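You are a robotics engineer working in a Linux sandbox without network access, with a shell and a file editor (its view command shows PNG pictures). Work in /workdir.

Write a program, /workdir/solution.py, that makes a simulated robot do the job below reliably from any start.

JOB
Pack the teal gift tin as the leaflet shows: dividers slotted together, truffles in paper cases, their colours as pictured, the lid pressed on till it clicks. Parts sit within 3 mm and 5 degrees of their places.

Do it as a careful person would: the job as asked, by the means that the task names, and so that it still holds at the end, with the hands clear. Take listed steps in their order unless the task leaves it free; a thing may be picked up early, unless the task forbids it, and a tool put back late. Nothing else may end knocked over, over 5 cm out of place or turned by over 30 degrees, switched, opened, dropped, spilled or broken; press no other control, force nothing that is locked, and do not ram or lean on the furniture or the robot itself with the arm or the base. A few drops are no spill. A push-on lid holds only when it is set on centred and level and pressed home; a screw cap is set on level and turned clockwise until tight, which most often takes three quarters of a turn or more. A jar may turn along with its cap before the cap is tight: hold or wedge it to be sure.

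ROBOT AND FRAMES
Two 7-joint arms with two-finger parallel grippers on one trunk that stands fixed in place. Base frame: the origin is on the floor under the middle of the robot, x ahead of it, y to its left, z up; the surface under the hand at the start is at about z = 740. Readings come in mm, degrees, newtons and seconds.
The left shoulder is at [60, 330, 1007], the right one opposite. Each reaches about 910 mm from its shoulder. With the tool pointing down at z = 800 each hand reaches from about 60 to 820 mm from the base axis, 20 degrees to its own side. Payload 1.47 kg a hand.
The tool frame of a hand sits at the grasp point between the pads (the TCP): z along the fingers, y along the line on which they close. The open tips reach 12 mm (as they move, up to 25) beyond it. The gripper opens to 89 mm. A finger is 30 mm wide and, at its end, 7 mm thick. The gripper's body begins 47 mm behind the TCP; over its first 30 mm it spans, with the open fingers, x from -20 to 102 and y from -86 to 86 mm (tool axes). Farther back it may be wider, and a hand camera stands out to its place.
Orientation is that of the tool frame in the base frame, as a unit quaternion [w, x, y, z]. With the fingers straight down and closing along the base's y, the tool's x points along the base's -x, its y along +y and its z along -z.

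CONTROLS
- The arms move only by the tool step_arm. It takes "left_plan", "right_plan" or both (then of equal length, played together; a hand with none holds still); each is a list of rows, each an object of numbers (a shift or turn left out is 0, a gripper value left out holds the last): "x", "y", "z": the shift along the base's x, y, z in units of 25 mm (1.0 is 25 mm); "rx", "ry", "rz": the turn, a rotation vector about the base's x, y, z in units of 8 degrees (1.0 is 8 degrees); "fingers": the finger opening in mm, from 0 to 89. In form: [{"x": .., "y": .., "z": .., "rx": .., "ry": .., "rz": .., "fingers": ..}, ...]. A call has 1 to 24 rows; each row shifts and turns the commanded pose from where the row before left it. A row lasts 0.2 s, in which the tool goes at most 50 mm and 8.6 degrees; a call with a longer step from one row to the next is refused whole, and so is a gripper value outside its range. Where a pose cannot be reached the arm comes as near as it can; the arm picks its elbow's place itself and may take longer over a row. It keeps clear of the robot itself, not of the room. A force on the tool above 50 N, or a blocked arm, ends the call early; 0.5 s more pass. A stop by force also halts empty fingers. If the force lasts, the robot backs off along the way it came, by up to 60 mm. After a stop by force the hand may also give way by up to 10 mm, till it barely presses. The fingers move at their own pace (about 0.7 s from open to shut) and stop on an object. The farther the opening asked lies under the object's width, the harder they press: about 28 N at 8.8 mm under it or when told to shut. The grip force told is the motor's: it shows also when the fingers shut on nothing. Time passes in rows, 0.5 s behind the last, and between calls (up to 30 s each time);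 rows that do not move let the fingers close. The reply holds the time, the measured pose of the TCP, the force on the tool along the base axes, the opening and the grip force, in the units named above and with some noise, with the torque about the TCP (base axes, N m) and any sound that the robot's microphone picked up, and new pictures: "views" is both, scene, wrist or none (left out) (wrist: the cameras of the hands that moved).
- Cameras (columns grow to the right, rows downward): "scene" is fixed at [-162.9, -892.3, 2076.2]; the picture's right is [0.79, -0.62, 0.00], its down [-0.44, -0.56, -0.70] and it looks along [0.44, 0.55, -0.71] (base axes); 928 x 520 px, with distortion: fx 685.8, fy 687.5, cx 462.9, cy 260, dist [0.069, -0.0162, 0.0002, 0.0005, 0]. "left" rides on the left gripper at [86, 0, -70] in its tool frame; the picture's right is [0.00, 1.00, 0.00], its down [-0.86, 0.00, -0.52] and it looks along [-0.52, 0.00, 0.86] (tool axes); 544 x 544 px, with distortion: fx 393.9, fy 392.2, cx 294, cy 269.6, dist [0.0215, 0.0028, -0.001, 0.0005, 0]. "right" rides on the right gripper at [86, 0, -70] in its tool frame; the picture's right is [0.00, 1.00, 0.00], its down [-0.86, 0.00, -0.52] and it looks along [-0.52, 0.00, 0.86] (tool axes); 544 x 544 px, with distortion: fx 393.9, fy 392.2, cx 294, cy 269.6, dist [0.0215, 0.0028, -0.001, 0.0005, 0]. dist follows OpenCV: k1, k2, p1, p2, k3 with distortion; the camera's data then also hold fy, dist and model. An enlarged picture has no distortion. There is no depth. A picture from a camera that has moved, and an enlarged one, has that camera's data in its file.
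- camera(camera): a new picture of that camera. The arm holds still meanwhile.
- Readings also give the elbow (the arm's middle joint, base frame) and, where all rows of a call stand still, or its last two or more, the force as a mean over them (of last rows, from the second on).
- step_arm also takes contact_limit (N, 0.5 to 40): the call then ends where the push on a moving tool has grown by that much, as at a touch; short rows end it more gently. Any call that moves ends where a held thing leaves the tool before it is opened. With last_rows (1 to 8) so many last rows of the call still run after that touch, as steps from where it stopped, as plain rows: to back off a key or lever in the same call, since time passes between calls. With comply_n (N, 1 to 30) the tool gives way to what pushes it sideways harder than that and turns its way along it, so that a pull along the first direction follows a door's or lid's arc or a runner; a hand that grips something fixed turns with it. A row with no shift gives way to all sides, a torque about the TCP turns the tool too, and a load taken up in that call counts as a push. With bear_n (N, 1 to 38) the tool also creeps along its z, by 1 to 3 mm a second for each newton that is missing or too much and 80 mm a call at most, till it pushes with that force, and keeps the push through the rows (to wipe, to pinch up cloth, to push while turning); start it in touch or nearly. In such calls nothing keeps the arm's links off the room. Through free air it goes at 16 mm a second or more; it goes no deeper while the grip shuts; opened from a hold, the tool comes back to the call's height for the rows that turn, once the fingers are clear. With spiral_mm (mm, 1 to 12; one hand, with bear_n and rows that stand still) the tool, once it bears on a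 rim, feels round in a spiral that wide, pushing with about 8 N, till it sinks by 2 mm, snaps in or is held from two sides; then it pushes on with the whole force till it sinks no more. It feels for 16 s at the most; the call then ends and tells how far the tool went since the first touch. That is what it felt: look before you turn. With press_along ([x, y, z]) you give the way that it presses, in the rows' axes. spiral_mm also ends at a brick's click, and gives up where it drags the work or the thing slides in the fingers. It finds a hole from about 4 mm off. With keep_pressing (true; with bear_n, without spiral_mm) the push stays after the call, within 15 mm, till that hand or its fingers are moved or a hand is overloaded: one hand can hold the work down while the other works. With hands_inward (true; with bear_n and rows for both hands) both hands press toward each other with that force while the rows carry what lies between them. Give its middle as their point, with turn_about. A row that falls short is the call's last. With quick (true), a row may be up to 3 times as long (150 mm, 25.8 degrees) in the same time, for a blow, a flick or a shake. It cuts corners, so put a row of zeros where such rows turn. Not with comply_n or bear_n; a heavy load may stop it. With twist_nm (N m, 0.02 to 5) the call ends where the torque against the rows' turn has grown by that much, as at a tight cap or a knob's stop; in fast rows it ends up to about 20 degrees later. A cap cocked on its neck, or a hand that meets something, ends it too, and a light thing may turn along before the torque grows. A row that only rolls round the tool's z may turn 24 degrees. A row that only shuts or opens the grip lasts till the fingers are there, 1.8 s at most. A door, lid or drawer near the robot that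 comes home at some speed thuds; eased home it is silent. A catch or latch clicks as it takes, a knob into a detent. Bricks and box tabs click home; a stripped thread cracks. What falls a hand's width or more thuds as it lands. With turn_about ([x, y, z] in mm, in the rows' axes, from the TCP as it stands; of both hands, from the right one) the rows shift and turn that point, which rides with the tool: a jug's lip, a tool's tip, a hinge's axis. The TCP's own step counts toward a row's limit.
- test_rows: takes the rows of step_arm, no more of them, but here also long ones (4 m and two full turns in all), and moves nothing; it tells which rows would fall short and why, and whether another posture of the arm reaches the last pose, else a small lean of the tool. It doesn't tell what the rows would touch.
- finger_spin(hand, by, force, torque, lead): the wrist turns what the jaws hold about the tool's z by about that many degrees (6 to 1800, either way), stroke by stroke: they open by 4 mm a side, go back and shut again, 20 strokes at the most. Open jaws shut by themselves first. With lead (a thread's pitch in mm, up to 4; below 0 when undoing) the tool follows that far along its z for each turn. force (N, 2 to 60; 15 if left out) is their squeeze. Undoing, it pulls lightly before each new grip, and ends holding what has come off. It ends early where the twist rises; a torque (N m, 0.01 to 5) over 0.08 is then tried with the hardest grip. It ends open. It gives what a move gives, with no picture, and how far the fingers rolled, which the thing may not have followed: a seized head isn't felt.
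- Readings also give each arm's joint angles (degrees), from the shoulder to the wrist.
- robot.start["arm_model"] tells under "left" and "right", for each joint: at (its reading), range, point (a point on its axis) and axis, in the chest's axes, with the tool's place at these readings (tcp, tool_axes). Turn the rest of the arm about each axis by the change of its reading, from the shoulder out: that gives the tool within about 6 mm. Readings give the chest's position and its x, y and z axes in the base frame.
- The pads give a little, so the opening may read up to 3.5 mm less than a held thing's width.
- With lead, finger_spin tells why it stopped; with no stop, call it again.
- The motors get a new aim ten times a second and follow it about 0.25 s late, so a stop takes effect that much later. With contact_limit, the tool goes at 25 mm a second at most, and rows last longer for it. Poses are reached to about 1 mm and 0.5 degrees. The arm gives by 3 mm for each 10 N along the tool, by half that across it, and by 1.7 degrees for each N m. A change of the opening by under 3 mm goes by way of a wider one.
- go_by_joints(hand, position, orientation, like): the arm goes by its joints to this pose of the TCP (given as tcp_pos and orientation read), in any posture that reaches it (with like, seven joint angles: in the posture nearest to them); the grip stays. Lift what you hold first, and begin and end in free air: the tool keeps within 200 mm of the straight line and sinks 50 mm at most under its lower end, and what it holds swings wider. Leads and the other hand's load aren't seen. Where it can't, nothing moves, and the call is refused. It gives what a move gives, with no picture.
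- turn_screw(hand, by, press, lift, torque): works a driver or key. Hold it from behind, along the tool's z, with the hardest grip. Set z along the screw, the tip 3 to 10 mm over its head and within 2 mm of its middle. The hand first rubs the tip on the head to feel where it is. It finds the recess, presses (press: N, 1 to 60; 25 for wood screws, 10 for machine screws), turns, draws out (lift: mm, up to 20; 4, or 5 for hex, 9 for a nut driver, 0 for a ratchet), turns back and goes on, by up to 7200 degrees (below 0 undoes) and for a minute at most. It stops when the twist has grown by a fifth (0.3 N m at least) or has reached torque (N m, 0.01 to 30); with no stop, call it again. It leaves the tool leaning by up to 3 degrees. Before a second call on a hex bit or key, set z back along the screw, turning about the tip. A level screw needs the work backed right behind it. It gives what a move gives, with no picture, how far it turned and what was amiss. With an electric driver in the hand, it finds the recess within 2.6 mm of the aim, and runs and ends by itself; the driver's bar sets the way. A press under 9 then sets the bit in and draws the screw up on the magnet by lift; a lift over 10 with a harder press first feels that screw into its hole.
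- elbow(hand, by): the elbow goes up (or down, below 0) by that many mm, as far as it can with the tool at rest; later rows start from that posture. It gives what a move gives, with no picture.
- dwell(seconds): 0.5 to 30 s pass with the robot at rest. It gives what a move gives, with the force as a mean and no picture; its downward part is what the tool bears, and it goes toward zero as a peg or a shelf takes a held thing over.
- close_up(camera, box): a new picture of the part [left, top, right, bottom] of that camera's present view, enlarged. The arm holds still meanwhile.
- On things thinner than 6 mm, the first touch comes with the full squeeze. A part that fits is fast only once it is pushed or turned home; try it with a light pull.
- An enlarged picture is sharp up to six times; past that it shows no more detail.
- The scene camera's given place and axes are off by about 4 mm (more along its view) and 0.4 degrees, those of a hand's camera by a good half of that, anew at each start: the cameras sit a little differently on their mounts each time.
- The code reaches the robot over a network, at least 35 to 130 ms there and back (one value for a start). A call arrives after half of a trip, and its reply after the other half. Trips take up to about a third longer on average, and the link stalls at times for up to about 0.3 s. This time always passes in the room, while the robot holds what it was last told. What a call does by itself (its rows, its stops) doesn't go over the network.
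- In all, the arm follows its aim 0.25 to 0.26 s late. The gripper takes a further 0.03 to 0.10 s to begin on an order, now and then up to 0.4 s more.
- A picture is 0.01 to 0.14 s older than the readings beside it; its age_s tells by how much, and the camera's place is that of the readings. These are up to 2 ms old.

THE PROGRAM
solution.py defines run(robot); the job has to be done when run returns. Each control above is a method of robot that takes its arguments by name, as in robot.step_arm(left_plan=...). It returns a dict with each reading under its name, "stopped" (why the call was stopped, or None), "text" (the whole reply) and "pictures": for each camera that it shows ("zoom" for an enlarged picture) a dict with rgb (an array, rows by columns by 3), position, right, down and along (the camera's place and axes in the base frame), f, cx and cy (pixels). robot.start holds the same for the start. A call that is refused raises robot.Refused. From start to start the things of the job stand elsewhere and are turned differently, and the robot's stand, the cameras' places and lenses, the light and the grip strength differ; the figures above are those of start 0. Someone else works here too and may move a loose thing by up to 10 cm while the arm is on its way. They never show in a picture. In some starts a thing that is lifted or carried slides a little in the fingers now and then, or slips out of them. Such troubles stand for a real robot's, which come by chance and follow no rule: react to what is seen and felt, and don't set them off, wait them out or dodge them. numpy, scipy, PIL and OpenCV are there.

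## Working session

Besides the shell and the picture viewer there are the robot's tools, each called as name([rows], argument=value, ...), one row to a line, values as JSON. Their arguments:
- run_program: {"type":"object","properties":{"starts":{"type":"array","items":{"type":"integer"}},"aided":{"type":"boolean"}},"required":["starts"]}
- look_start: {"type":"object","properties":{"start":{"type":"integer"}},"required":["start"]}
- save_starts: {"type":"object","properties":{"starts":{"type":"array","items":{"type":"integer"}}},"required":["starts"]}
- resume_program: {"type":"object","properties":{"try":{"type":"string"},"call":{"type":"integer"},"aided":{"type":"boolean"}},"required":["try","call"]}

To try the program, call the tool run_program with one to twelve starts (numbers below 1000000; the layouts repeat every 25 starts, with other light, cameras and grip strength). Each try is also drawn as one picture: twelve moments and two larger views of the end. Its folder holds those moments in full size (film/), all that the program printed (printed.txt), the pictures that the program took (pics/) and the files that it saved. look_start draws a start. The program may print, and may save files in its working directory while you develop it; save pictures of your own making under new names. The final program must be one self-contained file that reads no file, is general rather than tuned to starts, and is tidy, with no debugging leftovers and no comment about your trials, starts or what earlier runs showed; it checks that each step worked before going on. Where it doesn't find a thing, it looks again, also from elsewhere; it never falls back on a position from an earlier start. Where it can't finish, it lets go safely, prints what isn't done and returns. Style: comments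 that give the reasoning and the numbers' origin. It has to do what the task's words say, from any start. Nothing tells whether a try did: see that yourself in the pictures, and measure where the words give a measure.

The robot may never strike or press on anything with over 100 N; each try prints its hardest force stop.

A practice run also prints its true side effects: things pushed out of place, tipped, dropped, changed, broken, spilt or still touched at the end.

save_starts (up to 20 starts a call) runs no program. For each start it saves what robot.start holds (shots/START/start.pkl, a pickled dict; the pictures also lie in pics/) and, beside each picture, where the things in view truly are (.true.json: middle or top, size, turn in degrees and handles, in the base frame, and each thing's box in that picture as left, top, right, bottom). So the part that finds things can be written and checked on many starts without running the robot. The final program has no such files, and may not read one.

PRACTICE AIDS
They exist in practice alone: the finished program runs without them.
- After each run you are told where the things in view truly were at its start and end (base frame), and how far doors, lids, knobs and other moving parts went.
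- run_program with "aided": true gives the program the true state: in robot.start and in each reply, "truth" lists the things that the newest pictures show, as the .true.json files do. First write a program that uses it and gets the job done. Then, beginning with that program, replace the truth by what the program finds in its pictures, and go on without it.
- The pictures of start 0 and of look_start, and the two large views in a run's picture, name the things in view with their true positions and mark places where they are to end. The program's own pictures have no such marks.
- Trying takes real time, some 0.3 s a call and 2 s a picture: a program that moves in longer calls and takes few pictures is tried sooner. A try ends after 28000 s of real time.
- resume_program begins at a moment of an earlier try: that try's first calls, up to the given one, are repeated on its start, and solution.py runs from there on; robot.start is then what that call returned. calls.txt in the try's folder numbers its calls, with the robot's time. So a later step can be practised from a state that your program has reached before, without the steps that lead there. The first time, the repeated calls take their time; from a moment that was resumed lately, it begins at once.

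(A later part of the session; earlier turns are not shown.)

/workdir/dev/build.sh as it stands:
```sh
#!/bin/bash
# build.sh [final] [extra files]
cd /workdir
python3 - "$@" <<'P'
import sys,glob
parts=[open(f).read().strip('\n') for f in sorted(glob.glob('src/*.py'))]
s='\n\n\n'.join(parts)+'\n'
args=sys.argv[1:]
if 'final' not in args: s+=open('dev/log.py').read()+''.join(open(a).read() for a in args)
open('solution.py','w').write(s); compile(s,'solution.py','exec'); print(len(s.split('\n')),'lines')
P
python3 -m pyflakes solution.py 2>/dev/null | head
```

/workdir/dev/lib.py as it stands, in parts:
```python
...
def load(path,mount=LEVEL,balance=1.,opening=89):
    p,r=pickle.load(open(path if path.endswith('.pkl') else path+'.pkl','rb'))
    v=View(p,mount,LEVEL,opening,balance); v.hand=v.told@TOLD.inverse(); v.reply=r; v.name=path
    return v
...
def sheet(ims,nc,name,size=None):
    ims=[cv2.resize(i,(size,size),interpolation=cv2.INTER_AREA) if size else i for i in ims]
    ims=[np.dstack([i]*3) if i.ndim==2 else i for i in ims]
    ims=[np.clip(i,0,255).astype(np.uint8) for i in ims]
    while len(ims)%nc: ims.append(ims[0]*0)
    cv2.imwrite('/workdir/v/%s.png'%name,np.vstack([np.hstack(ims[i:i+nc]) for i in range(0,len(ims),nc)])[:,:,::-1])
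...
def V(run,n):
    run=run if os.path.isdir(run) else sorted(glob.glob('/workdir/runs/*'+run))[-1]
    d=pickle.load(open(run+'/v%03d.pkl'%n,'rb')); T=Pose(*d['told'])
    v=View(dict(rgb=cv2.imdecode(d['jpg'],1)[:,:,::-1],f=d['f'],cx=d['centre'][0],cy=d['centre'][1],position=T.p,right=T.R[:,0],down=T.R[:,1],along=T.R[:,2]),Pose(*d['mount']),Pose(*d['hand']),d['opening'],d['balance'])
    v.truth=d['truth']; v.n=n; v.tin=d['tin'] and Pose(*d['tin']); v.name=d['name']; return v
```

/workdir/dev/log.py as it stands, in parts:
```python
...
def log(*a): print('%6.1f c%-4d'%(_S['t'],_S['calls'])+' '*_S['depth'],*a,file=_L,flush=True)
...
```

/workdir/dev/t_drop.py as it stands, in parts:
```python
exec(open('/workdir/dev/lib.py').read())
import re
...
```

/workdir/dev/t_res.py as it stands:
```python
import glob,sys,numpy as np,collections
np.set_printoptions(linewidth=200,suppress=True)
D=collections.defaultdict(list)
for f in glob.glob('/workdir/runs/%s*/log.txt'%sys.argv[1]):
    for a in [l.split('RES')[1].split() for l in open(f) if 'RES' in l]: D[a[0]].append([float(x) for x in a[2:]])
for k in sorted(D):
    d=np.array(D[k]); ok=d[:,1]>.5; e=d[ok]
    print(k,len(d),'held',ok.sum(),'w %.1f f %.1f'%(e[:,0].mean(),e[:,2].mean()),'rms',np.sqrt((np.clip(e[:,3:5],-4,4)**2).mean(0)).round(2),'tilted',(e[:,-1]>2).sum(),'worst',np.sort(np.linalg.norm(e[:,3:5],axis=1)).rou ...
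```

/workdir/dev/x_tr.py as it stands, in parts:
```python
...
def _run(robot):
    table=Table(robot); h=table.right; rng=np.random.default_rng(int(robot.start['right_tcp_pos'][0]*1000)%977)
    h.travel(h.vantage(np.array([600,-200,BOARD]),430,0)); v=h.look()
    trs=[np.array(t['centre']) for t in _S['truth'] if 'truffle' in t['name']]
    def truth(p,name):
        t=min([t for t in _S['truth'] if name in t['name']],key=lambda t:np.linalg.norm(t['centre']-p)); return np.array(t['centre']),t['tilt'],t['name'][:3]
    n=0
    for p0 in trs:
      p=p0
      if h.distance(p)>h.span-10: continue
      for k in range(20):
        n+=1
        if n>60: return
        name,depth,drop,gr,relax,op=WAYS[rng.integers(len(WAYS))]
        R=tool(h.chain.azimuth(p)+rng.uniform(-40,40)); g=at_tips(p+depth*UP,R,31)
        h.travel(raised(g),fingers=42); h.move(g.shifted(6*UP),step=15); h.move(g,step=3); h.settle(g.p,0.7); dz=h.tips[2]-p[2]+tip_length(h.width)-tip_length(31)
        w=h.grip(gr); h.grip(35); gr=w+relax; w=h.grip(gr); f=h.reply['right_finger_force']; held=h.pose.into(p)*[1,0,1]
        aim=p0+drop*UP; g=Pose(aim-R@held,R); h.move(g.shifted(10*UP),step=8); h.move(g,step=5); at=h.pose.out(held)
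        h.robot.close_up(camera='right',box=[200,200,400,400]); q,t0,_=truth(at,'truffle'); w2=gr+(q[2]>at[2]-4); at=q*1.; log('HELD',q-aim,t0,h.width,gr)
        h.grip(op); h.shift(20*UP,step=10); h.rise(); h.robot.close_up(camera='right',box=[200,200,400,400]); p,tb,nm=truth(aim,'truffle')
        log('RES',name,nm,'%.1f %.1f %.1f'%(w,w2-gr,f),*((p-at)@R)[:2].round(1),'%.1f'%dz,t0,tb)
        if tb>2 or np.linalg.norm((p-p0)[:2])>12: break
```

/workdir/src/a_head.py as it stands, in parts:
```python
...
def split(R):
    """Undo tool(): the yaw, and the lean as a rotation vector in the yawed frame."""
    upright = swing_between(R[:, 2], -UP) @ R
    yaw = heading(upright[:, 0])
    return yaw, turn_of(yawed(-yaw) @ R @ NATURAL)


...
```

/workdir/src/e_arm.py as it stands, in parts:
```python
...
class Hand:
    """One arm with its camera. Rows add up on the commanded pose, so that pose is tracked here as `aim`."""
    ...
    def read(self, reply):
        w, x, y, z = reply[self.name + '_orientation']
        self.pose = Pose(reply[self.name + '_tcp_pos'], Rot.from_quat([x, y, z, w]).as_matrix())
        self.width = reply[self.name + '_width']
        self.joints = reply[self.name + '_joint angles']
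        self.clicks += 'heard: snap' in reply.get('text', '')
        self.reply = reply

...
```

run_program(starts=[3,4,9,10,13,19,20,23], aided=true)

```text
start 3: the program ran to its end; ended at 1032 s after 852 calls; force stops 0; side effects: none; picture: runs/025_start3/film.png
truly, at the start (base frame, mm): gift tin middle [481.0, -78.0, 776.0], turned -83.0 degrees; long divider middle [745.0, 275.0, 771.0], turned -90.0 degrees; short divider middle [673.0, 275.0, 771.0], turned -90.0 degrees; short divider middle [709.0, 275.0, 771.0], turned -90.0 degrees; paper case middle [538.0, 143.0, 763.0], turned 72.0 degrees; dark truffle middle [664.0, -117.0, 774.0], turned -90.0 degrees; paper case middle [814.0, 326.0, 749.0], turned 90.0 degrees; coconut truffle middle [604.0, -117.0, 774.0], turned -40.0 degrees; paper case middle [581.0, 340.0, 763.0], turned 145.0 degrees; pistachio truffle middle [664.0, -233.0, 774.0], turned 10.0 degrees; paper case middle [679.0, 410.0, 763.0], turned 89.0 degrees; pistachio truffle middle [604.0, -175.0, 774.0], turned 60.0 degrees; paper case middle [563.0, 427.0, 763.0], turned -179.0 degrees; coconut truffle middle [604.0, -233.0, 774.0], turned 110.0 degrees; paper case middle [456.0, 401.0, 763.0], turned -150.0 degrees; dark truffle middle [664.0, -175.0, 774.0], turned 160.0 degrees
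truly, at the end (base frame, mm): gift tin middle [481.0, -78.0, 776.0], turned -83.0 degrees; long divider middle [745.0, 275.0, 771.0], turned -90.0 degrees; short divider middle [673.0, 275.0, 771.0], turned -90.0 degrees; short divider middle [709.0, 275.0, 771.0], turned -90.0 degrees; paper case middle [538.0, 143.0, 763.0], turned 72.0 degrees; dark truffle middle [664.0, -116.0, 774.0], turned -91.0 degrees; paper case middle [814.0, 326.0, 749.0], turned 90.0 degrees; coconut truffle middle [599.0, -96.0, 775.0], turned -47.0 degrees; paper case middle [581.0, 340.0, 763.0], turned 145.0 degrees; pistachio truffle middle [665.0, -234.0, 774.0], turned 26.0 degrees; pistachio truffle middle [591.0, -128.0, 775.0], turned -52.0 degrees; paper case middle [563.0, 427.0, 763.0], turned -179.0 degrees; coconut truffle middle [604.0, -234.0, 774.0], turned 104.0 degrees; paper case middle [456.0, 401.0, 763.0], turned -150.0 degrees; dark truffle middle [664.0, -175.0, 774.0], turned 160.0 degrees; clear lid middle [693.0, 104.0, 771.0], turned -168.0 degrees
t=1032 calls=852 pics=1

start 4: the program ran to its end; ended at 1001 s after 849 calls; force stops 0; side effects: none; picture: runs/025_start4/film.png
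truly, at the start (base frame, mm): gift tin middle [503.0, 9.0, 776.0], turned -65.0 degrees; long divider middle [745.0, 225.0, 771.0], turned -90.0 degrees; short divider middle [673.0, 225.0, 771.0], turned -90.0 degrees; short divider middle [709.0, 225.0, 771.0], turned -90.0 degrees; paper case middle [568.0, 152.0, 763.0], turned 164.0 degrees; dark truffle middle [664.0, -167.0, 774.0], turned -90.0 degrees; paper case middle [601.0, 254.0, 763.0], turned -159.0 degrees; coconut truffle middle [604.0, -167.0, 774.0], turned -40.0 degrees; paper case middle [529.0, 326.0, 763.0], turned -27.0 degrees; pistachio truffle middle [664.0, -283.0, 774.0], turned 10.0 degrees; paper case middle [684.0, 358.0, 763.0], turned 89.0 degrees; pistachio truffle middle [604.0, -225.0, 774.0], turned 60.0 degrees; paper case middle [616.0, 387.0, 763.0], turned 125.0 degrees; coconut truffle middle [604.0, -283.0, 774.0], turned 110.0 degrees; paper case middle [455.0, 239.0, 763.0], turned -39.0 degrees; dark truffle middle [664.0, -225.0, 774.0], turned 160.0 degrees
truly, at the end (base frame, mm): gift tin middle [503.0, 9.0, 776.0], turned -65.0 degrees; long divider middle [745.0, 225.0, 771.0], turned -90.0 degrees; short divider middle [673.0, 225.0, 771.0], turned -90.0 degrees; short divider middle [709.0, 225.0, 771.0], turned -90.0 degrees; paper case middle [568.0, 152.0, 763.0], turned 164.0 degrees; dark truffle middle [650.0, -153.0, 775.0], turned -128.0 degrees; paper case middle [601.0, 254.0, 763.0], turned -159.0 degrees; coconut truffle middle [584.0, -171.0, 775.0], turned -55.0 degrees; paper case middle [529.0, 326.0, 763.0], turned -27.0 degrees; pistachio truffle middle [629.0, -260.0, 774.0], turned 117.0 degrees; paper case middle [684.0, 358.0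, 763.0], turned 89.0 degrees; pistachio truffle middle [620.0, -200.0, 774.0], turned 109.0 degrees; paper case middle [616.0, 387.0, 763.0], turned 125.0 degrees; coconut truffle middle [605.0, -283.0, 774.0], turned 111.0 degrees; paper case middle [455.0, 239.0, 763.0], turned -39.0 degrees; dark truffle middle [659.0, -205.0, 775.0], turned 167.0 degrees
t=1001 calls=849 pics=1

start 9: the program ran to its end; ended at 998 s after 848 calls; force stops 0; side effects: none; picture: runs/025_start9/film.png
truly, at the start (base frame, mm): gift tin middle [539.0, 10.0, 776.0], turned -90.0 degrees; long divider middle [745.0, 225.0, 771.0], turned -90.0 degrees; short divider middle [673.0, 225.0, 771.0], turned -90.0 degrees; short divider middle [709.0, 225.0, 771.0], turned -90.0 degrees; paper case middle [552.0, 133.0, 763.0], turned -169.0 degrees; dark truffle middle [664.0, -167.0, 774.0], turned -90.0 degrees; paper case middle [440.0, 94.0, 763.0], turned -71.0 degrees; coconut truffle middle [604.0, -167.0, 774.0], turned -40.0 degrees; paper case middle [533.0, 252.0, 763.0], turned -62.0 degrees; pistachio truffle middle [664.0, -283.0, 774.0], turned 10.0 degrees; paper case middle [454.0, 319.0, 763.0], turned -116.0 degrees; pistachio truffle middle [604.0, -225.0, 774.0], turned 60.0 degrees; paper case middle [453.0, 190.0, 763.0], turned -32.0 degrees; coconut truffle middle [604.0, -283.0, 774.0], turned 110.0 degrees; paper case middle [637.0, 360.0, 763.0], turned -4.0 degrees; dark truffle middle [664.0, -225.0, 774.0], turned 160.0 degrees
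truly, at the end (base frame, mm): gift tin middle [539.0, 10.0, 776.0], turned -90.0 degrees; long divider middle [745.0, 225.0, 771.0], turned -90.0 degrees; short divider middle [673.0, 225.0, 771.0], turned -90.0 degrees; short divider middle [709.0, 225.0, 771.0], turned -90.0 degrees; paper case middle [552.0, 133.0, 763.0], turned -169.0 degrees; dark truffle middle [646.0, -161.0, 775.0], turned -110.0 degrees; paper case middle [440.0, 94.0, 763.0], turned -71.0 degrees; coconut truffle middle [603.0, -177.0, 775.0], turned -28.0 degrees; paper case middle [533.0, 252.0, 763.0], turned -62.0 degrees; pistachio truffle middle [688.0, -294.0, 774.0], turned 68.0 degrees; paper case middle [454.0, 319.0, 763.0], turned -116.0 degrees; pistachio truffle middle [601.0, -233.0, 775.0], turned 59.0 degrees; paper case middle [453.0, 190.0, 763.0], turned -32.0 degrees; coconut truffle middle [604.0, -283.0, 774.0], turned 117.0 degrees; paper case middle [637.0, 360.0, 763.0], turned -4.0 degrees; dark truffle middle [664.0, -225.0, 774.0], turned 160.0 degrees
t=998 calls=848 pics=1

start 10: the program ran to its end; ended at 758 s after 654 calls; force stops 0; side effects: none; picture: runs/025_start10/film.png
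truly, at the start (base frame, mm): gift tin middle [506.0, 31.0, 776.0], turned 25.0 degrees; long divider middle [745.0, 225.0, 771.0], turned -90.0 degrees; short divider middle [673.0, 225.0, 771.0], turned -90.0 degrees; short divider middle [709.0, 225.0, 771.0], turned -90.0 degrees; paper case middle [436.0, 167.0, 763.0], turned -160.0 degrees; dark truffle middle [664.0, -167.0, 774.0], turned -90.0 degrees; paper case middle [534.0, 264.0, 763.0], turned 6.0 degrees; coconut truffle middle [604.0, -167.0, 774.0], turned -40.0 degrees; paper case middle [596.0, 377.0, 763.0], turned 53.0 degrees; pistachio truffle middle [664.0, -283.0, 774.0], turned 10.0 degrees; paper case middle [459.0, 328.0, 763.0], turned 142.0 degrees; pistachio truffle middle [604.0, -225.0, 774.0], turned 60.0 degrees; paper case middle [605.0, 182.0, 763.0], turned -94.0 degrees; coconut truffle middle [604.0, -283.0, 774.0], turned 110.0 degrees; paper case middle [675.0, 364.0, 763.0], turned 72.0 degrees; dark truffle middle [664.0, -225.0, 774.0], turned 160.0 degrees
truly, at the end (base frame, mm): gift tin middle [506.0, 31.0, 776.0], turned 25.0 degrees; long divider middle [745.0, 225.0, 771.0], turned -90.0 degrees; short divider middle [673.0, 225.0, 771.0], turned -90.0 degrees; short divider middle [709.0, 225.0, 771.0], turned -90.0 degrees; paper case middle [436.0, 167.0, 763.0], turned -160.0 degrees; dark truffle middle [663.0, -173.0, 775.0], turned -76.0 degrees; paper case middle [534.0, 264.0, 763.0], turned 6.0 degrees; coconut truffle middle [624.0, -158.0, 775.0], turned -46.0 degrees; paper case middle [596.0, 377.0, 763.0], turned 53.0 degrees; pistachio truffle middle [669.0, -307.0, 774.0], turned 13.0 degrees; paper case middle [459.0, 328.0, 763.0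], turned 142.0 degrees; pistachio truffle middle [595.0, -237.0, 774.0], turned -77.0 degrees; paper case middle [605.0, 182.0, 763.0], turned -94.0 degrees; coconut truffle middle [604.0, -273.0, 775.0], turned 110.0 degrees; paper case middle [675.0, 364.0, 763.0], turned 72.0 degrees; dark truffle middle [647.0, -237.0, 775.0], turned 162.0 degrees
t=758 calls=654 pics=1

start 13: the program ran to its end; ended at 1009 s after 830 calls; force stops 0; side effects: none; picture: runs/025_start13/film.png
truly, at the start (base frame, mm): gift tin middle [519.0, 53.0, 776.0], turned -2.0 degrees; long divider middle [745.0, 225.0, 771.0], turned -90.0 degrees; short divider middle [673.0, 225.0, 771.0], turned -90.0 degrees; short divider middle [709.0, 225.0, 771.0], turned -90.0 degrees; paper case middle [529.0, 160.0, 763.0], turned -90.0 degrees; dark truffle middle [664.0, -167.0, 774.0], turned -90.0 degrees; paper case middle [596.0, 365.0, 763.0], turned 42.0 degrees; coconut truffle middle [604.0, -167.0, 774.0], turned -40.0 degrees; paper case middle [436.0, 191.0, 763.0], turned -129.0 degrees; pistachio truffle middle [664.0, -283.0, 774.0], turned 10.0 degrees; paper case middle [690.0, 321.0, 763.0], turned 113.0 degrees; pistachio truffle middle [604.0, -225.0, 774.0], turned 60.0 degrees; paper case middle [547.0, 227.0, 763.0], turned 59.0 degrees; coconut truffle middle [604.0, -283.0, 774.0], turned 110.0 degrees; paper case middle [456.0, 356.0, 763.0], turned -78.0 degrees; dark truffle middle [664.0, -225.0, 774.0], turned 160.0 degrees
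truly, at the end (base frame, mm): gift tin middle [519.0, 53.0, 776.0], turned -2.0 degrees; long divider middle [745.0, 225.0, 771.0], turned -90.0 degrees; short divider middle [673.0, 225.0, 771.0], turned -90.0 degrees; short divider middle [709.0, 225.0, 771.0], turned -90.0 degrees; paper case middle [529.0, 160.0, 763.0], turned -90.0 degrees; dark truffle middle [644.0, -141.0, 774.0], turned -163.0 degrees; paper case middle [596.0, 365.0, 763.0], turned 42.0 degrees; coconut truffle middle [608.0, -141.0, 774.0], turned -4.0 degrees; paper case middle [436.0, 191.0, 763.0], turned -129.0 degrees; pistachio truffle middle [671.0, -294.0, 775.0], turned 5.0 degrees; paper case middle [690.0, 321.0, 763.0], turned 113.0 degrees; pistachio truffle middle [604.0, -235.0, 775.0], turned 62.0 degrees; paper case middle [547.0, 227.0, 763.0], turned 59.0 degrees; coconut truffle middle [610.0, -271.0, 775.0], turned 129.0 degrees; paper case middle [456.0, 356.0, 763.0], turned -78.0 degrees; dark truffle middle [648.0, -212.0, 775.0], turned 165.0 degrees
t=1009 calls=830 pics=1

start 19: the program ran to its end; ended at 776 s after 660 calls; force stops 0; side effects: none; picture: runs/025_start19/film.png
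truly, at the start (base frame, mm): gift tin middle [539.0, 110.0, 776.0], turned -90.0 degrees; long divider middle [745.0, 325.0, 771.0], turned -90.0 degrees; short divider middle [673.0, 325.0, 771.0], turned -90.0 degrees; short divider middle [709.0, 325.0, 771.0], turned -90.0 degrees; paper case middle [594.0, 333.0, 763.0], turned -15.0 degrees; dark truffle middle [664.0, -67.0, 774.0], turned -90.0 degrees; paper case middle [436.0, 365.0, 763.0], turned -57.0 degrees; coconut truffle middle [604.0, -67.0, 774.0], turned -40.0 degrees; paper case middle [532.0, 478.0, 763.0], turned -136.0 degrees; pistachio truffle middle [664.0, -183.0, 774.0], turned 10.0 degrees; paper case middle [792.0, 354.0, 763.0], turned -89.0 degrees; pistachio truffle middle [604.0, -125.0, 774.0], turned 60.0 degrees; paper case middle [418.0, 284.0, 757.0], turned -99.0 degrees; coconut truffle middle [604.0, -183.0, 774.0], turned 110.0 degrees; paper case middle [552.0, 397.0, 763.0], turned 20.0 degrees; dark truffle middle [664.0, -125.0, 774.0], turned 160.0 degrees
truly, at the end (base frame, mm): gift tin middle [539.0, 110.0, 776.0], turned -90.0 degrees; long divider middle [745.0, 325.0, 771.0], turned -90.0 degrees; short divider middle [673.0, 325.0, 771.0], turned -90.0 degrees; short divider middle [709.0, 325.0, 771.0], turned -90.0 degrees; paper case middle [594.0, 333.0, 763.0], turned -15.0 degrees; dark truffle middle [623.0, -44.0, 774.0], turned -172.0 degrees; paper case middle [436.0, 365.0, 763.0], turned -57.0 degrees; coconut truffle middle [669.0, -61.0, 774.0], turned 153.0 degrees; paper case middle [532.0, 478.0, 763.0], turned -136.0 degrees; pistachio truffle middle [658.0, -174.0, 774.0], turned 30.0 degrees; paper case middle [792.0, 354.0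, 763.0], turned -89.0 degrees; pistachio truffle middle [616.0, -141.0, 775.0], turned 47.0 degrees; paper case middle [418.0, 284.0, 757.0], turned -99.0 degrees; coconut truffle middle [583.0, -184.0, 775.0], turned 77.0 degrees; paper case middle [552.0, 397.0, 763.0], turned 20.0 degrees; dark truffle middle [645.0, -118.0, 775.0], turned 116.0 degrees
t=776 calls=660 pics=1

start 20: the program ran to its end; ended at 1016 s after 840 calls; force stops 0; side effects: none; picture: runs/025_start20/film.png
truly, at the start (base frame, mm): gift tin middle [513.0, 74.0, 776.0], turned 113.0 degrees; long divider middle [745.0, 275.0, 771.0], turned -90.0 degrees; short divider middle [673.0, 275.0, 771.0], turned -90.0 degrees; short divider middle [709.0, 275.0, 771.0], turned -90.0 degrees; paper case middle [613.0, 290.0, 763.0], turned -147.0 degrees; dark truffle middle [664.0, -117.0, 774.0], turned -90.0 degrees; paper case middle [495.0, 278.0, 763.0], turned 11.0 degrees; coconut truffle middle [604.0, -117.0, 774.0], turned -40.0 degrees; paper case middle [449.0, 359.0, 763.0], turned -18.0 degrees; pistachio truffle middle [664.0, -233.0, 774.0], turned 10.0 degrees; paper case middle [603.0, 218.0, 763.0], turned 76.0 degrees; pistachio truffle middle [604.0, -175.0, 774.0], turned 60.0 degrees; paper case middle [697.0, 363.0, 763.0], turned -91.0 degrees; coconut truffle middle [604.0, -233.0, 774.0], turned 110.0 degrees; paper case middle [627.0, 372.0, 763.0], turned 162.0 degrees; dark truffle middle [664.0, -175.0, 774.0], turned 160.0 degrees
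truly, at the end (base frame, mm): gift tin middle [513.0, 74.0, 776.0], turned 113.0 degrees; long divider middle [745.0, 275.0, 771.0], turned -90.0 degrees; short divider middle [673.0, 275.0, 771.0], turned -90.0 degrees; short divider middle [709.0, 275.0, 771.0], turned -90.0 degrees; paper case middle [613.0, 290.0, 763.0], turned -147.0 degrees; dark truffle middle [664.0, -117.0, 774.0], turned -84.0 degrees; paper case middle [495.0, 278.0, 763.0], turned 11.0 degrees; coconut truffle middle [586.0, -108.0, 775.0], turned -71.0 degrees; paper case middle [449.0, 359.0, 763.0], turned -18.0 degrees; pistachio truffle middle [668.0, -231.0, 774.0], turned -18.0 degrees; paper case middle [603.0, 218.0, 763.0], turned 76.0 degrees; pistachio truffle middle [592.0, -158.0, 775.0], turned 52.0 degrees; paper case middle [697.0, 363.0, 763.0], turned -91.0 degrees; coconut truffle middle [606.0, -233.0, 774.0], turned 113.0 degrees; paper case middle [627.0, 372.0, 763.0], turned 162.0 degrees; dark truffle middle [665.0, -174.0, 774.0], turned 152.0 degrees
t=1016 calls=840 pics=1

start 23: the program ran to its end; ended at 649 s after 572 calls; force stops 0; side effects: none; picture: runs/025_start23/film.png
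truly, at the start (base frame, mm): gift tin middle [539.0, 10.0, 776.0], turned -90.0 degrees; long divider middle [745.0, 225.0, 771.0], turned -90.0 degrees; short divider middle [673.0, 225.0, 771.0], turned -90.0 degrees; short divider middle [709.0, 225.0, 771.0], turned -90.0 degrees; paper case middle [436.0, 106.0, 763.0], turned 80.0 degrees; dark truffle middle [664.0, -167.0, 774.0], turned -90.0 degrees; paper case middle [442.0, 209.0, 763.0], turned 108.0 degrees; coconut truffle middle [604.0, -167.0, 774.0], turned -40.0 degrees; paper case middle [546.0, 366.0, 763.0], turned 135.0 degrees; pistachio truffle middle [664.0, -283.0, 774.0], turned 10.0 degrees; paper case middle [568.0, 252.0, 763.0], turned -37.0 degrees; pistachio truffle middle [604.0, -225.0, 774.0], turned 60.0 degrees; paper case middle [445.0, 321.0, 763.0], turned 121.0 degrees; coconut truffle middle [604.0, -283.0, 774.0], turned 110.0 degrees; paper case middle [654.0, 351.0, 763.0], turned -90.0 degrees; dark truffle middle [664.0, -225.0, 774.0], turned 160.0 degrees
truly, at the end (base frame, mm): gift tin middle [539.0, 10.0, 776.0], turned -90.0 degrees; long divider middle [745.0, 225.0, 771.0], turned -90.0 degrees; short divider middle [673.0, 225.0, 771.0], turned -90.0 degrees; short divider middle [709.0, 225.0, 771.0], turned -90.0 degrees; paper case middle [436.0, 106.0, 763.0], turned 80.0 degrees; dark truffle middle [662.0, -176.0, 775.0], turned 65.0 degrees; paper case middle [442.0, 209.0, 763.0], turned 108.0 degrees; coconut truffle middle [628.0, -186.0, 775.0], turned 63.0 degrees; paper case middle [546.0, 366.0, 763.0], turned 135.0 degrees; pistachio truffle middle [631.0, -249.0, 774.0], turned 86.0 degrees; paper case middle [568.0, 252.0, 763.0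], turned -37.0 degrees; pistachio truffle middle [618.0, -216.0, 775.0], turned 92.0 degrees; paper case middle [445.0, 321.0, 763.0], turned 121.0 degrees; coconut truffle middle [590.0, -256.0, 774.0], turned 7.0 degrees; paper case middle [654.0, 351.0, 763.0], turned -90.0 degrees; dark truffle middle [680.0, -264.0, 774.0], turned 160.0 degrees
t=649 calls=572 pics=1
```

```bash
cd /workdir; python3 dev/t_res.py 025; cat > dev/t_x.py <<'E'
import glob,numpy as np,sys
np.set_printoptions(linewidth=200,suppress=True)
R=[l.split('RES')[1].split() for f in glob.glob('runs/%s*/log.txt'%sys.argv[1]) for l in open(f) if 'RES' in l]
D=np.array([[float(x) for x in a[2:]] for a in R]); K=np.array([a[0] for a in R]); F=np.array([a[1] for a in R])
ok=(D[:,1]>.5); bad=np.linalg.norm(D[:,3:5],axis=1)>4
for lo,hi in ((0,.5),(.5,1),(1,1.5),(1.5,2),(2,2.5),(2.5,9)):
    m=(D[:,2]>=lo)&(D[:,2]<hi); print('f',lo,hi,m.sum(),(m&ok).sum(),bad[m&ok].sum())
print(' ; '.join('%s w%.1f f%.1f (%.0f %.0f) %.1f t%d>%d'%(k,d[0],d[2],d[3],d[4],d[5],d[6],d[7]) for k,d in zip(K[ok&bad],D[ok&bad])))
E
python3 dev/t_x.py 025
```

```text
H 89 held 70 w 31.1 f 1.2 rms [0.97 1.13] tilted 5 worst [28.7 22.  19.7 12.2 11.   1.4  1.4  1.4  1.4  1.   1.   1.   1.   1. ]
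I 78 held 78 w 31.0 f 1.7 rms [0.89 1.03] tilted 5 worst [21.2 19.9 12.  12.  11.4  1.   1.   1.   1.   1.   0.9  0.   0.   0. ]
J 84 held 72 w 31.2 f 1.5 rms [1.86 1.94] tilted 18 worst [51.1 49.5 49.  46.7 36.  32.8 31.9 29.5 27.5 26.2 25.1 21.9 21.4 21.2]
K 87 held 78 w 31.4 f 1.4 rms [0.67 0.71] tilted 2 worst [19.9 19.6  1.4  1.   1.   1.   1.   1.   1.   1.   1.   0.9  0.   0. ]
L 89 held 88 w 31.1 f 1.3 rms [0.97 1.17] tilted 7 worst [26.9 26.3 24.5 22.1 20.4 20.1 19.7  1.4  1.   1.   1.   1.   1.   1. ]
f 0 0.5 53 20 1
f 0.5 1 74 69 5
f 1 1.5 142 139 14
f 1.5 2 99 99 10
f 2 2.5 21 21 2
f 2.5 9 38 38 5
J w31.8 f1.5 (-14 -16) 2.6 t0>67 ; H w30.4 f0.4 (-0 11) 1.4 t0>41 ; J w31.0 f1.7 (25 2) 3.5 t0>88 ; I w31.5 f1.6 (-5 10) 1.6 t0>41 ; J w31.7 f1.4 (-3 12) 2.0 t0>41 ; J w31.9 f2.8 (20 -8) 3.3 t0>67 ; L w31.3 f0.7 (-3 24) 1.6 t0>93 ; L w30.7 f1.3 (1 27) 1.6 t0>93 ; I w31.2 f1.4 (-2 -12) 1.7 t0>41 ; L w31.5 f1.4 (-15 16) 1.4 t0>67 ; J w31.5 f1.7 (-7 -32) 3.0 t0>113 ; J w31.3 f1.1 (4 -26) 3.3 t0>93 ; H w31.9 f1.5 (3 12) 1.3 t0>41 ; I w31.2 f3.5 (2 12) 1.8 t0>41 ; J w31.5 f1.4 (10 -8) 2.7 t0>41 ; I w31.4 f1.3 (-18 -12) 0.5 t0>67 ; L w31.5 f2.2 (-6 26) 1.5 t0>93 ; J w31.3 f2.0 (15 33) 2.9 t0>119 ; J w31.2 f3.2 (-12 -50) 3.9 t0>146 ; L w31.4 f1.3 (18 -10) 0.7 t1>67 ; J w30.3 f0.8 (3 -29) 3.2 t0>93 ; J w30.7 f0.9 (-14 -45) 3.3 t0>128 ; J w31.7 f1.3 (32 1) 2.8 t0>119 ; J w31.2 f1.2 (-6 -27) 3.4 t0>93 ; J w31.4 f0.8 (-6 21) 3.1 t0>67 ; H w29.9 f0.5 (-18 -13) 1.6 t0>67 ; K w31.9 f1.0 (-16 -12) 0.3 t0>67 ; K w31.3 f1.7 (-11 -16) -0.1 t0>67 ; J w29.6 f7.2 (26 -42) 3.3 t4>93 ; I w31.9 f1.3 (-12 -16) 1.2 t0>67 ; H w30.7 f1.2 (-17 10) 1.6 t0>67 ; J w30.6 f1.4 (-2 -50) 3.3 t0>146 ; H w31.4 f1.9 (18 -22) 2.5 t0>93 ; L w31.1 f1.7 (-2 -20) 1.6 t0>67 ; L w30.8 f1.5 (-10 -18) 1.7 t0>67 ;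 J w29.8 f2.9 (-1 -21) 2.8 t0>67 ; J w31.1 f1.7 (7 -20) 2.5 t1>67
```

```bash
cd /workdir && python3 - <<'E'
s=open('dev/x_tr.py').read()
s=s.replace(s.split('\n')[0],"WAYS=[('M',-0.5,15.5,28.5,-1,36),('N',-2,17,28.5,-1,36),('O',-4,19,28.5,-1,36),('P',-1,16,28.5,-1,34.5)]")
s=s.replace("n>60","n>85").replace("range(20)","range(45)")
open('dev/x_tr.py','w').write(s)
E
dev/build.sh dev/x_tr.py
```

```text
1695 lines
```

run_program(starts=[3,4,9,10,13,20], aided=true)

```text
start 3: the program ran to its end; ended at 917 s after 750 calls; force stops 0; side effects: none; picture: runs/026_start3/film.png
truly, at the start (base frame, mm): gift tin middle [481.0, -78.0, 776.0], turned -83.0 degrees; long divider middle [745.0, 275.0, 771.0], turned -90.0 degrees; short divider middle [673.0, 275.0, 771.0], turned -90.0 degrees; short divider middle [709.0, 275.0, 771.0], turned -90.0 degrees; paper case middle [538.0, 143.0, 763.0], turned 72.0 degrees; dark truffle middle [664.0, -117.0, 774.0], turned -90.0 degrees; paper case middle [814.0, 326.0, 749.0], turned 90.0 degrees; coconut truffle middle [604.0, -117.0, 774.0], turned -40.0 degrees; paper case middle [581.0, 340.0, 763.0], turned 145.0 degrees; pistachio truffle middle [664.0, -233.0, 774.0], turned 10.0 degrees; paper case middle [679.0, 410.0, 763.0], turned 89.0 degrees; pistachio truffle middle [604.0, -175.0, 774.0], turned 60.0 degrees; paper case middle [563.0, 427.0, 763.0], turned -179.0 degrees; coconut truffle middle [604.0, -233.0, 774.0], turned 110.0 degrees; paper case middle [456.0, 401.0, 763.0], turned -150.0 degrees; dark truffle middle [664.0, -175.0, 774.0], turned 160.0 degrees
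truly, at the end (base frame, mm): gift tin middle [481.0, -78.0, 776.0], turned -83.0 degrees; long divider middle [745.0, 275.0, 771.0], turned -90.0 degrees; short divider middle [673.0, 275.0, 771.0], turned -90.0 degrees; short divider middle [709.0, 275.0, 771.0], turned -90.0 degrees; paper case middle [538.0, 143.0, 763.0], turned 72.0 degrees; dark truffle middle [655.0, -118.0, 775.0], turned -93.0 degrees; paper case middle [814.0, 326.0, 749.0], turned 90.0 degrees; coconut truffle middle [584.0, -110.0, 775.0], turned -101.0 degrees; paper case middle [581.0, 340.0, 763.0], turned 145.0 degrees; pistachio truffle middle [654.0, -238.0, 775.0], turned 12.0 degrees; pistachio truffle middle [624.0, -195.0, 775.0], turned 9.0 degrees; paper case middle [563.0, 427.0, 763.0], turned -179.0 degrees; coconut truffle middle [610.0, -242.0, 775.0], turned 107.0 degrees; paper case middle [456.0, 401.0, 763.0], turned -150.0 degrees; dark truffle middle [653.0, -180.0, 775.0], turned 146.0 degrees; clear lid middle [693.0, 104.0, 771.0], turned -168.0 degrees
t=917 calls=750 pics=1

start 4: the program ran to its end; ended at 1352 s after 1122 calls; force stops 0; side effects: none; picture: runs/026_start4/film.png
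truly, at the start (base frame, mm): gift tin middle [503.0, 9.0, 776.0], turned -65.0 degrees; long divider middle [745.0, 225.0, 771.0], turned -90.0 degrees; short divider middle [673.0, 225.0, 771.0], turned -90.0 degrees; short divider middle [709.0, 225.0, 771.0], turned -90.0 degrees; paper case middle [568.0, 152.0, 763.0], turned 164.0 degrees; dark truffle middle [664.0, -167.0, 774.0], turned -90.0 degrees; paper case middle [601.0, 254.0, 763.0], turned -159.0 degrees; coconut truffle middle [604.0, -167.0, 774.0], turned -40.0 degrees; paper case middle [529.0, 326.0, 763.0], turned -27.0 degrees; pistachio truffle middle [664.0, -283.0, 774.0], turned 10.0 degrees; paper case middle [684.0, 358.0, 763.0], turned 89.0 degrees; pistachio truffle middle [604.0, -225.0, 774.0], turned 60.0 degrees; paper case middle [616.0, 387.0, 763.0], turned 125.0 degrees; coconut truffle middle [604.0, -283.0, 774.0], turned 110.0 degrees; paper case middle [455.0, 239.0, 763.0], turned -39.0 degrees; dark truffle middle [664.0, -225.0, 774.0], turned 160.0 degrees
truly, at the end (base frame, mm): gift tin middle [503.0, 9.0, 776.0], turned -65.0 degrees; long divider middle [745.0, 225.0, 771.0], turned -90.0 degrees; short divider middle [673.0, 225.0, 771.0], turned -90.0 degrees; short divider middle [709.0, 225.0, 771.0], turned -90.0 degrees; paper case middle [568.0, 152.0, 763.0], turned 164.0 degrees; dark truffle middle [642.0, -172.0, 774.0], turned -65.0 degrees; paper case middle [601.0, 254.0, 763.0], turned -159.0 degrees; coconut truffle middle [607.0, -154.0, 775.0], turned -38.0 degrees; paper case middle [529.0, 326.0, 763.0], turned -27.0 degrees; pistachio truffle middle [633.0, -308.0, 775.0], turned 140.0 degrees; paper case middle [684.0, 358.0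, 763.0], turned 89.0 degrees; pistachio truffle middle [619.0, -204.0, 774.0], turned 128.0 degrees; paper case middle [616.0, 387.0, 763.0], turned 125.0 degrees; coconut truffle middle [609.0, -277.0, 774.0], turned -132.0 degrees; paper case middle [455.0, 239.0, 763.0], turned -39.0 degrees; dark truffle middle [661.0, -234.0, 775.0], turned 164.0 degrees
t=1352 calls=1122 pics=1

start 9: the program ran to its end; ended at 1420 s after 1185 calls; force stops 0; side effects: none; picture: runs/026_start9/film.png
truly, at the start (base frame, mm): gift tin middle [539.0, 10.0, 776.0], turned -90.0 degrees; long divider middle [745.0, 225.0, 771.0], turned -90.0 degrees; short divider middle [673.0, 225.0, 771.0], turned -90.0 degrees; short divider middle [709.0, 225.0, 771.0], turned -90.0 degrees; paper case middle [552.0, 133.0, 763.0], turned -169.0 degrees; dark truffle middle [664.0, -167.0, 774.0], turned -90.0 degrees; paper case middle [440.0, 94.0, 763.0], turned -71.0 degrees; coconut truffle middle [604.0, -167.0, 774.0], turned -40.0 degrees; paper case middle [533.0, 252.0, 763.0], turned -62.0 degrees; pistachio truffle middle [664.0, -283.0, 774.0], turned 10.0 degrees; paper case middle [454.0, 319.0, 763.0], turned -116.0 degrees; pistachio truffle middle [604.0, -225.0, 774.0], turned 60.0 degrees; paper case middle [453.0, 190.0, 763.0], turned -32.0 degrees; coconut truffle middle [604.0, -283.0, 774.0], turned 110.0 degrees; paper case middle [637.0, 360.0, 763.0], turned -4.0 degrees; dark truffle middle [664.0, -225.0, 774.0], turned 160.0 degrees
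truly, at the end (base frame, mm): gift tin middle [539.0, 10.0, 776.0], turned -90.0 degrees; long divider middle [745.0, 225.0, 771.0], turned -90.0 degrees; short divider middle [673.0, 225.0, 771.0], turned -90.0 degrees; short divider middle [709.0, 225.0, 771.0], turned -90.0 degrees; paper case middle [552.0, 133.0, 763.0], turned -169.0 degrees; dark truffle middle [653.0, -142.0, 774.0], turned -165.0 degrees; paper case middle [440.0, 94.0, 763.0], turned -71.0 degrees; coconut truffle middle [603.0, -168.0, 774.0], turned -38.0 degrees; paper case middle [533.0, 252.0, 763.0], turned -62.0 degrees; pistachio truffle middle [679.0, -292.0, 775.0], turned 48.0 degrees; paper case middle [454.0, 319.0, 763.0], turned -116.0 degrees; pistachio truffle middle [604.0, -226.0, 774.0], turned 59.0 degrees; paper case middle [453.0, 190.0, 763.0], turned -32.0 degrees; coconut truffle middle [604.0, -283.0, 774.0], turned 110.0 degrees; paper case middle [637.0, 360.0, 763.0], turned -4.0 degrees; dark truffle middle [664.0, -225.0, 774.0], turned 160.0 degrees
t=1420 calls=1185 pics=1

start 10: the program ran to its end; ended at 734 s after 622 calls; force stops 0; side effects: none; picture: runs/026_start10/film.png
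truly, at the start (base frame, mm): gift tin middle [506.0, 31.0, 776.0], turned 25.0 degrees; long divider middle [745.0, 225.0, 771.0], turned -90.0 degrees; short divider middle [673.0, 225.0, 771.0], turned -90.0 degrees; short divider middle [709.0, 225.0, 771.0], turned -90.0 degrees; paper case middle [436.0, 167.0, 763.0], turned -160.0 degrees; dark truffle middle [664.0, -167.0, 774.0], turned -90.0 degrees; paper case middle [534.0, 264.0, 763.0], turned 6.0 degrees; coconut truffle middle [604.0, -167.0, 774.0], turned -40.0 degrees; paper case middle [596.0, 377.0, 763.0], turned 53.0 degrees; pistachio truffle middle [664.0, -283.0, 774.0], turned 10.0 degrees; paper case middle [459.0, 328.0, 763.0], turned 142.0 degrees; pistachio truffle middle [604.0, -225.0, 774.0], turned 60.0 degrees; paper case middle [605.0, 182.0, 763.0], turned -94.0 degrees; coconut truffle middle [604.0, -283.0, 774.0], turned 110.0 degrees; paper case middle [675.0, 364.0, 763.0], turned 72.0 degrees; dark truffle middle [664.0, -225.0, 774.0], turned 160.0 degrees
truly, at the end (base frame, mm): gift tin middle [506.0, 31.0, 776.0], turned 25.0 degrees; long divider middle [745.0, 225.0, 771.0], turned -90.0 degrees; short divider middle [673.0, 225.0, 771.0], turned -90.0 degrees; short divider middle [709.0, 225.0, 771.0], turned -90.0 degrees; paper case middle [436.0, 167.0, 763.0], turned -160.0 degrees; dark truffle middle [647.0, -174.0, 775.0], turned -74.0 degrees; paper case middle [534.0, 264.0, 763.0], turned 6.0 degrees; coconut truffle middle [612.0, -171.0, 774.0], turned 44.0 degrees; paper case middle [596.0, 377.0, 763.0], turned 53.0 degrees; pistachio truffle middle [645.0, -308.0, 774.0], turned -12.0 degrees; paper case middle [459.0, 328.0, 763.0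], turned 142.0 degrees; pistachio truffle middle [618.0, -206.0, 774.0], turned -171.0 degrees; paper case middle [605.0, 182.0, 763.0], turned -94.0 degrees; coconut truffle middle [619.0, -289.0, 775.0], turned 91.0 degrees; paper case middle [675.0, 364.0, 763.0], turned 72.0 degrees; dark truffle middle [663.0, -206.0, 775.0], turned 162.0 degrees
t=734 calls=622 pics=1

start 13: the program ran to its end; ended at 1014 s after 821 calls; force stops 0; side effects: none; picture: runs/026_start13/film.png
truly, at the start (base frame, mm): gift tin middle [519.0, 53.0, 776.0], turned -2.0 degrees; long divider middle [745.0, 225.0, 771.0], turned -90.0 degrees; short divider middle [673.0, 225.0, 771.0], turned -90.0 degrees; short divider middle [709.0, 225.0, 771.0], turned -90.0 degrees; paper case middle [529.0, 160.0, 763.0], turned -90.0 degrees; dark truffle middle [664.0, -167.0, 774.0], turned -90.0 degrees; paper case middle [596.0, 365.0, 763.0], turned 42.0 degrees; coconut truffle middle [604.0, -167.0, 774.0], turned -40.0 degrees; paper case middle [436.0, 191.0, 763.0], turned -129.0 degrees; pistachio truffle middle [664.0, -283.0, 774.0], turned 10.0 degrees; paper case middle [690.0, 321.0, 763.0], turned 113.0 degrees; pistachio truffle middle [604.0, -225.0, 774.0], turned 60.0 degrees; paper case middle [547.0, 227.0, 763.0], turned 59.0 degrees; coconut truffle middle [604.0, -283.0, 774.0], turned 110.0 degrees; paper case middle [456.0, 356.0, 763.0], turned -78.0 degrees; dark truffle middle [664.0, -225.0, 774.0], turned 160.0 degrees
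truly, at the end (base frame, mm): gift tin middle [519.0, 53.0, 776.0], turned -2.0 degrees; long divider middle [745.0, 225.0, 771.0], turned -90.0 degrees; short divider middle [673.0, 225.0, 771.0], turned -90.0 degrees; short divider middle [709.0, 225.0, 771.0], turned -90.0 degrees; paper case middle [529.0, 160.0, 763.0], turned -90.0 degrees; dark truffle middle [658.0, -175.0, 774.0], turned 4.0 degrees; paper case middle [596.0, 365.0, 763.0], turned 42.0 degrees; coconut truffle middle [687.0, -145.0, 775.0], turned -22.0 degrees; paper case middle [436.0, 191.0, 763.0], turned -129.0 degrees; pistachio truffle middle [655.0, -302.0, 775.0], turned -3.0 degrees; paper case middle [690.0, 321.0, 763.0], turned 113.0 degrees; pistachio truffle middle [608.0, -233.0, 775.0], turned 55.0 degrees; paper case middle [547.0, 227.0, 763.0], turned 59.0 degrees; coconut truffle middle [599.0, -294.0, 775.0], turned 124.0 degrees; paper case middle [456.0, 356.0, 763.0], turned -78.0 degrees; dark truffle middle [677.0, -209.0, 775.0], turned 162.0 degrees
t=1014 calls=821 pics=1

start 20: the program ran to its end; ended at 1439 s after 1169 calls; force stops 0; side effects: none; picture: runs/026_start20/film.png
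truly, at the start (base frame, mm): gift tin middle [513.0, 74.0, 776.0], turned 113.0 degrees; long divider middle [745.0, 275.0, 771.0], turned -90.0 degrees; short divider middle [673.0, 275.0, 771.0], turned -90.0 degrees; short divider middle [709.0, 275.0, 771.0], turned -90.0 degrees; paper case middle [613.0, 290.0, 763.0], turned -147.0 degrees; dark truffle middle [664.0, -117.0, 774.0], turned -90.0 degrees; paper case middle [495.0, 278.0, 763.0], turned 11.0 degrees; coconut truffle middle [604.0, -117.0, 774.0], turned -40.0 degrees; paper case middle [449.0, 359.0, 763.0], turned -18.0 degrees; pistachio truffle middle [664.0, -233.0, 774.0], turned 10.0 degrees; paper case middle [603.0, 218.0, 763.0], turned 76.0 degrees; pistachio truffle middle [604.0, -175.0, 774.0], turned 60.0 degrees; paper case middle [697.0, 363.0, 763.0], turned -91.0 degrees; coconut truffle middle [604.0, -233.0, 774.0], turned 110.0 degrees; paper case middle [627.0, 372.0, 763.0], turned 162.0 degrees; dark truffle middle [664.0, -175.0, 774.0], turned 160.0 degrees
truly, at the end (base frame, mm): gift tin middle [513.0, 74.0, 776.0], turned 113.0 degrees; long divider middle [745.0, 275.0, 771.0], turned -90.0 degrees; short divider middle [673.0, 275.0, 771.0], turned -90.0 degrees; short divider middle [709.0, 275.0, 771.0], turned -90.0 degrees; paper case middle [613.0, 290.0, 763.0], turned -147.0 degrees; dark truffle middle [651.0, -112.0, 775.0], turned -110.0 degrees; paper case middle [495.0, 278.0, 763.0], turned 11.0 degrees; coconut truffle middle [598.0, -91.0, 774.0], turned 26.0 degrees; paper case middle [449.0, 359.0, 763.0], turned -18.0 degrees; pistachio truffle middle [638.0, -232.0, 775.0], turned 175.0 degrees; paper case middle [603.0, 218.0,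 763.0], turned 76.0 degrees; pistachio truffle middle [592.0, -185.0, 774.0], turned -37.0 degrees; paper case middle [697.0, 363.0, 763.0], turned -91.0 degrees; coconut truffle middle [604.0, -234.0, 774.0], turned 107.0 degrees; paper case middle [627.0, 372.0, 763.0], turned 162.0 degrees; dark truffle middle [664.0, -175.0, 774.0], turned 160.0 degrees
t=1438 calls=1169 pics=1
```

```bash
cd /workdir; python3 dev/t_res.py 026; python3 dev/t_x.py 026
```

```text
M 97 held 97 w 31.3 f 2.3 rms [1.1  1.03] tilted 6 worst [35.  32.3 28.4 17.5 12.2 11.7  2.8  2.3  2.2  1.   1.   1.   1.   1. ]
N 99 held 99 w 31.5 f 2.3 rms [1.11 1.19] tilted 7 worst [58.  32.7 26.7 20.6 20.4 13.4 12.  11.2  1.5  1.3  1.   1.   1.   1. ]
O 99 held 95 w 31.9 f 2.7 rms [1.04 1.11] tilted 7 worst [43.  27.1 27.  19.8 15.8 12.5 12.1  1.4  1.   1.   1.   1.   1.   0.9]
P 106 held 103 w 31.5 f 2.2 rms [0.94 1.1 ] tilted 7 worst [32.6 31.8 20.2 19.7 19.5 19.  12.1  1.   1.   1.   1.   1.   1.   1. ]
f 0 0.5 6 5 1
f 0.5 1 20 20 0
f 1 1.5 81 81 2
f 1.5 2 109 109 8
f 2 2.5 47 47 6
f 2.5 9 132 127 11
M w31.6 f1.8 (-29 -19) -0.0 t0>93 ; M w30.3 f3.3 (17 4) -0.5 t0>67 ; P w31.2 f3.9 (-10 -18) -1.0 t0>67 ; N w31.9 f1.5 (-11 8) -1.9 t0>41 ; P w30.6 f3.4 (1 33) -1.0 t0>119 ; N w30.8 f1.6 (-0 12) -2.1 t0>41 ; N w32.0 f2.3 (-10 4) -2.3 t0>41 ; P w31.6 f1.8 (-12 15) -1.1 t0>67 ; N w30.5 f3.7 (10 57) -1.6 t0>0 ; P w32.0 f1.1 (-12 15) -1.6 t0>67 ; P w31.9 f1.5 (-2 12) -0.7 t0>41 ; O w32.3 f2.0 (-2 12) -5.0 t0>41 ; O w32.0 f3.2 (11 -16) -4.3 t0>67 ; O w31.8 f3.8 (-6 11) -4.7 t0>41 ; O w32.4 f1.7 (-4 27) -3.3 t0>93 ; N w31.1 f3.2 (-16 28) -1.5 t0>92 ; N w30.6 f0.1 (17 -12) -1.1 t39>93 ; O w30.7 f3.7 (9 13) -3.6 t0>57 ; P w30.8 f3.5 (-10 -16) -1.8 t0>67 ; M w31.5 f2.0 (-28 5) -0.5 t0>93 ; M w31.1 f1.3 (6 -10)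 -1.3 t0>41 ; O w32.4 f2.1 (-28 33) -3.6 t0>125 ; P w31.6 f1.7 (24 -21) -0.5 t1>94 ; M w30.7 f3.1 (-7 10) -0.9 t1>41 ; N w32.2 f2.1 (-14 -15) -2.6 t0>67 ; N w32.4 f2.0 (6 -26) -2.1 t0>93 ; M w30.1 f3.3 (-18 -27) -0.4 t0>93 ; O w32.4 f1.6 (-5 26) -4.6 t0>93
```

```bash
cd /workdir
cat > dev/t_x.py <<'E'
exec(open('/workdir/dev/lib.py').read())
ims=[]
for s in (1,2,3,8,10,14):
    run='/workdir/runs/022_start%d'%s; k=0
    for f in sorted(glob.glob(run+'/v*.pkl')):
        n=int(f[-7:-4]); d=pickle.load(open(f,'rb'))
        if d['name']=='right' and d['opening']>80 and d['f']>1150 and n>40:
            v=V(run,n); ims.append(cv2.resize(np.clip(255*(v.rgb/255)**.6,0,255).astype(np.uint8),(250,250),interpolation=cv2.INTER_AREA)); cv2.putText(ims[-1],'%d:%d'%(s,n),(4,14),0,.45,(255,255,0),1); k+=1
    ims+=[ims[0]*0]*(-k%6)
sheet(ims[:30],6,'a')
E
rm -f v/a.png; python3 dev/t_x.py
```

```text
(no output)
```

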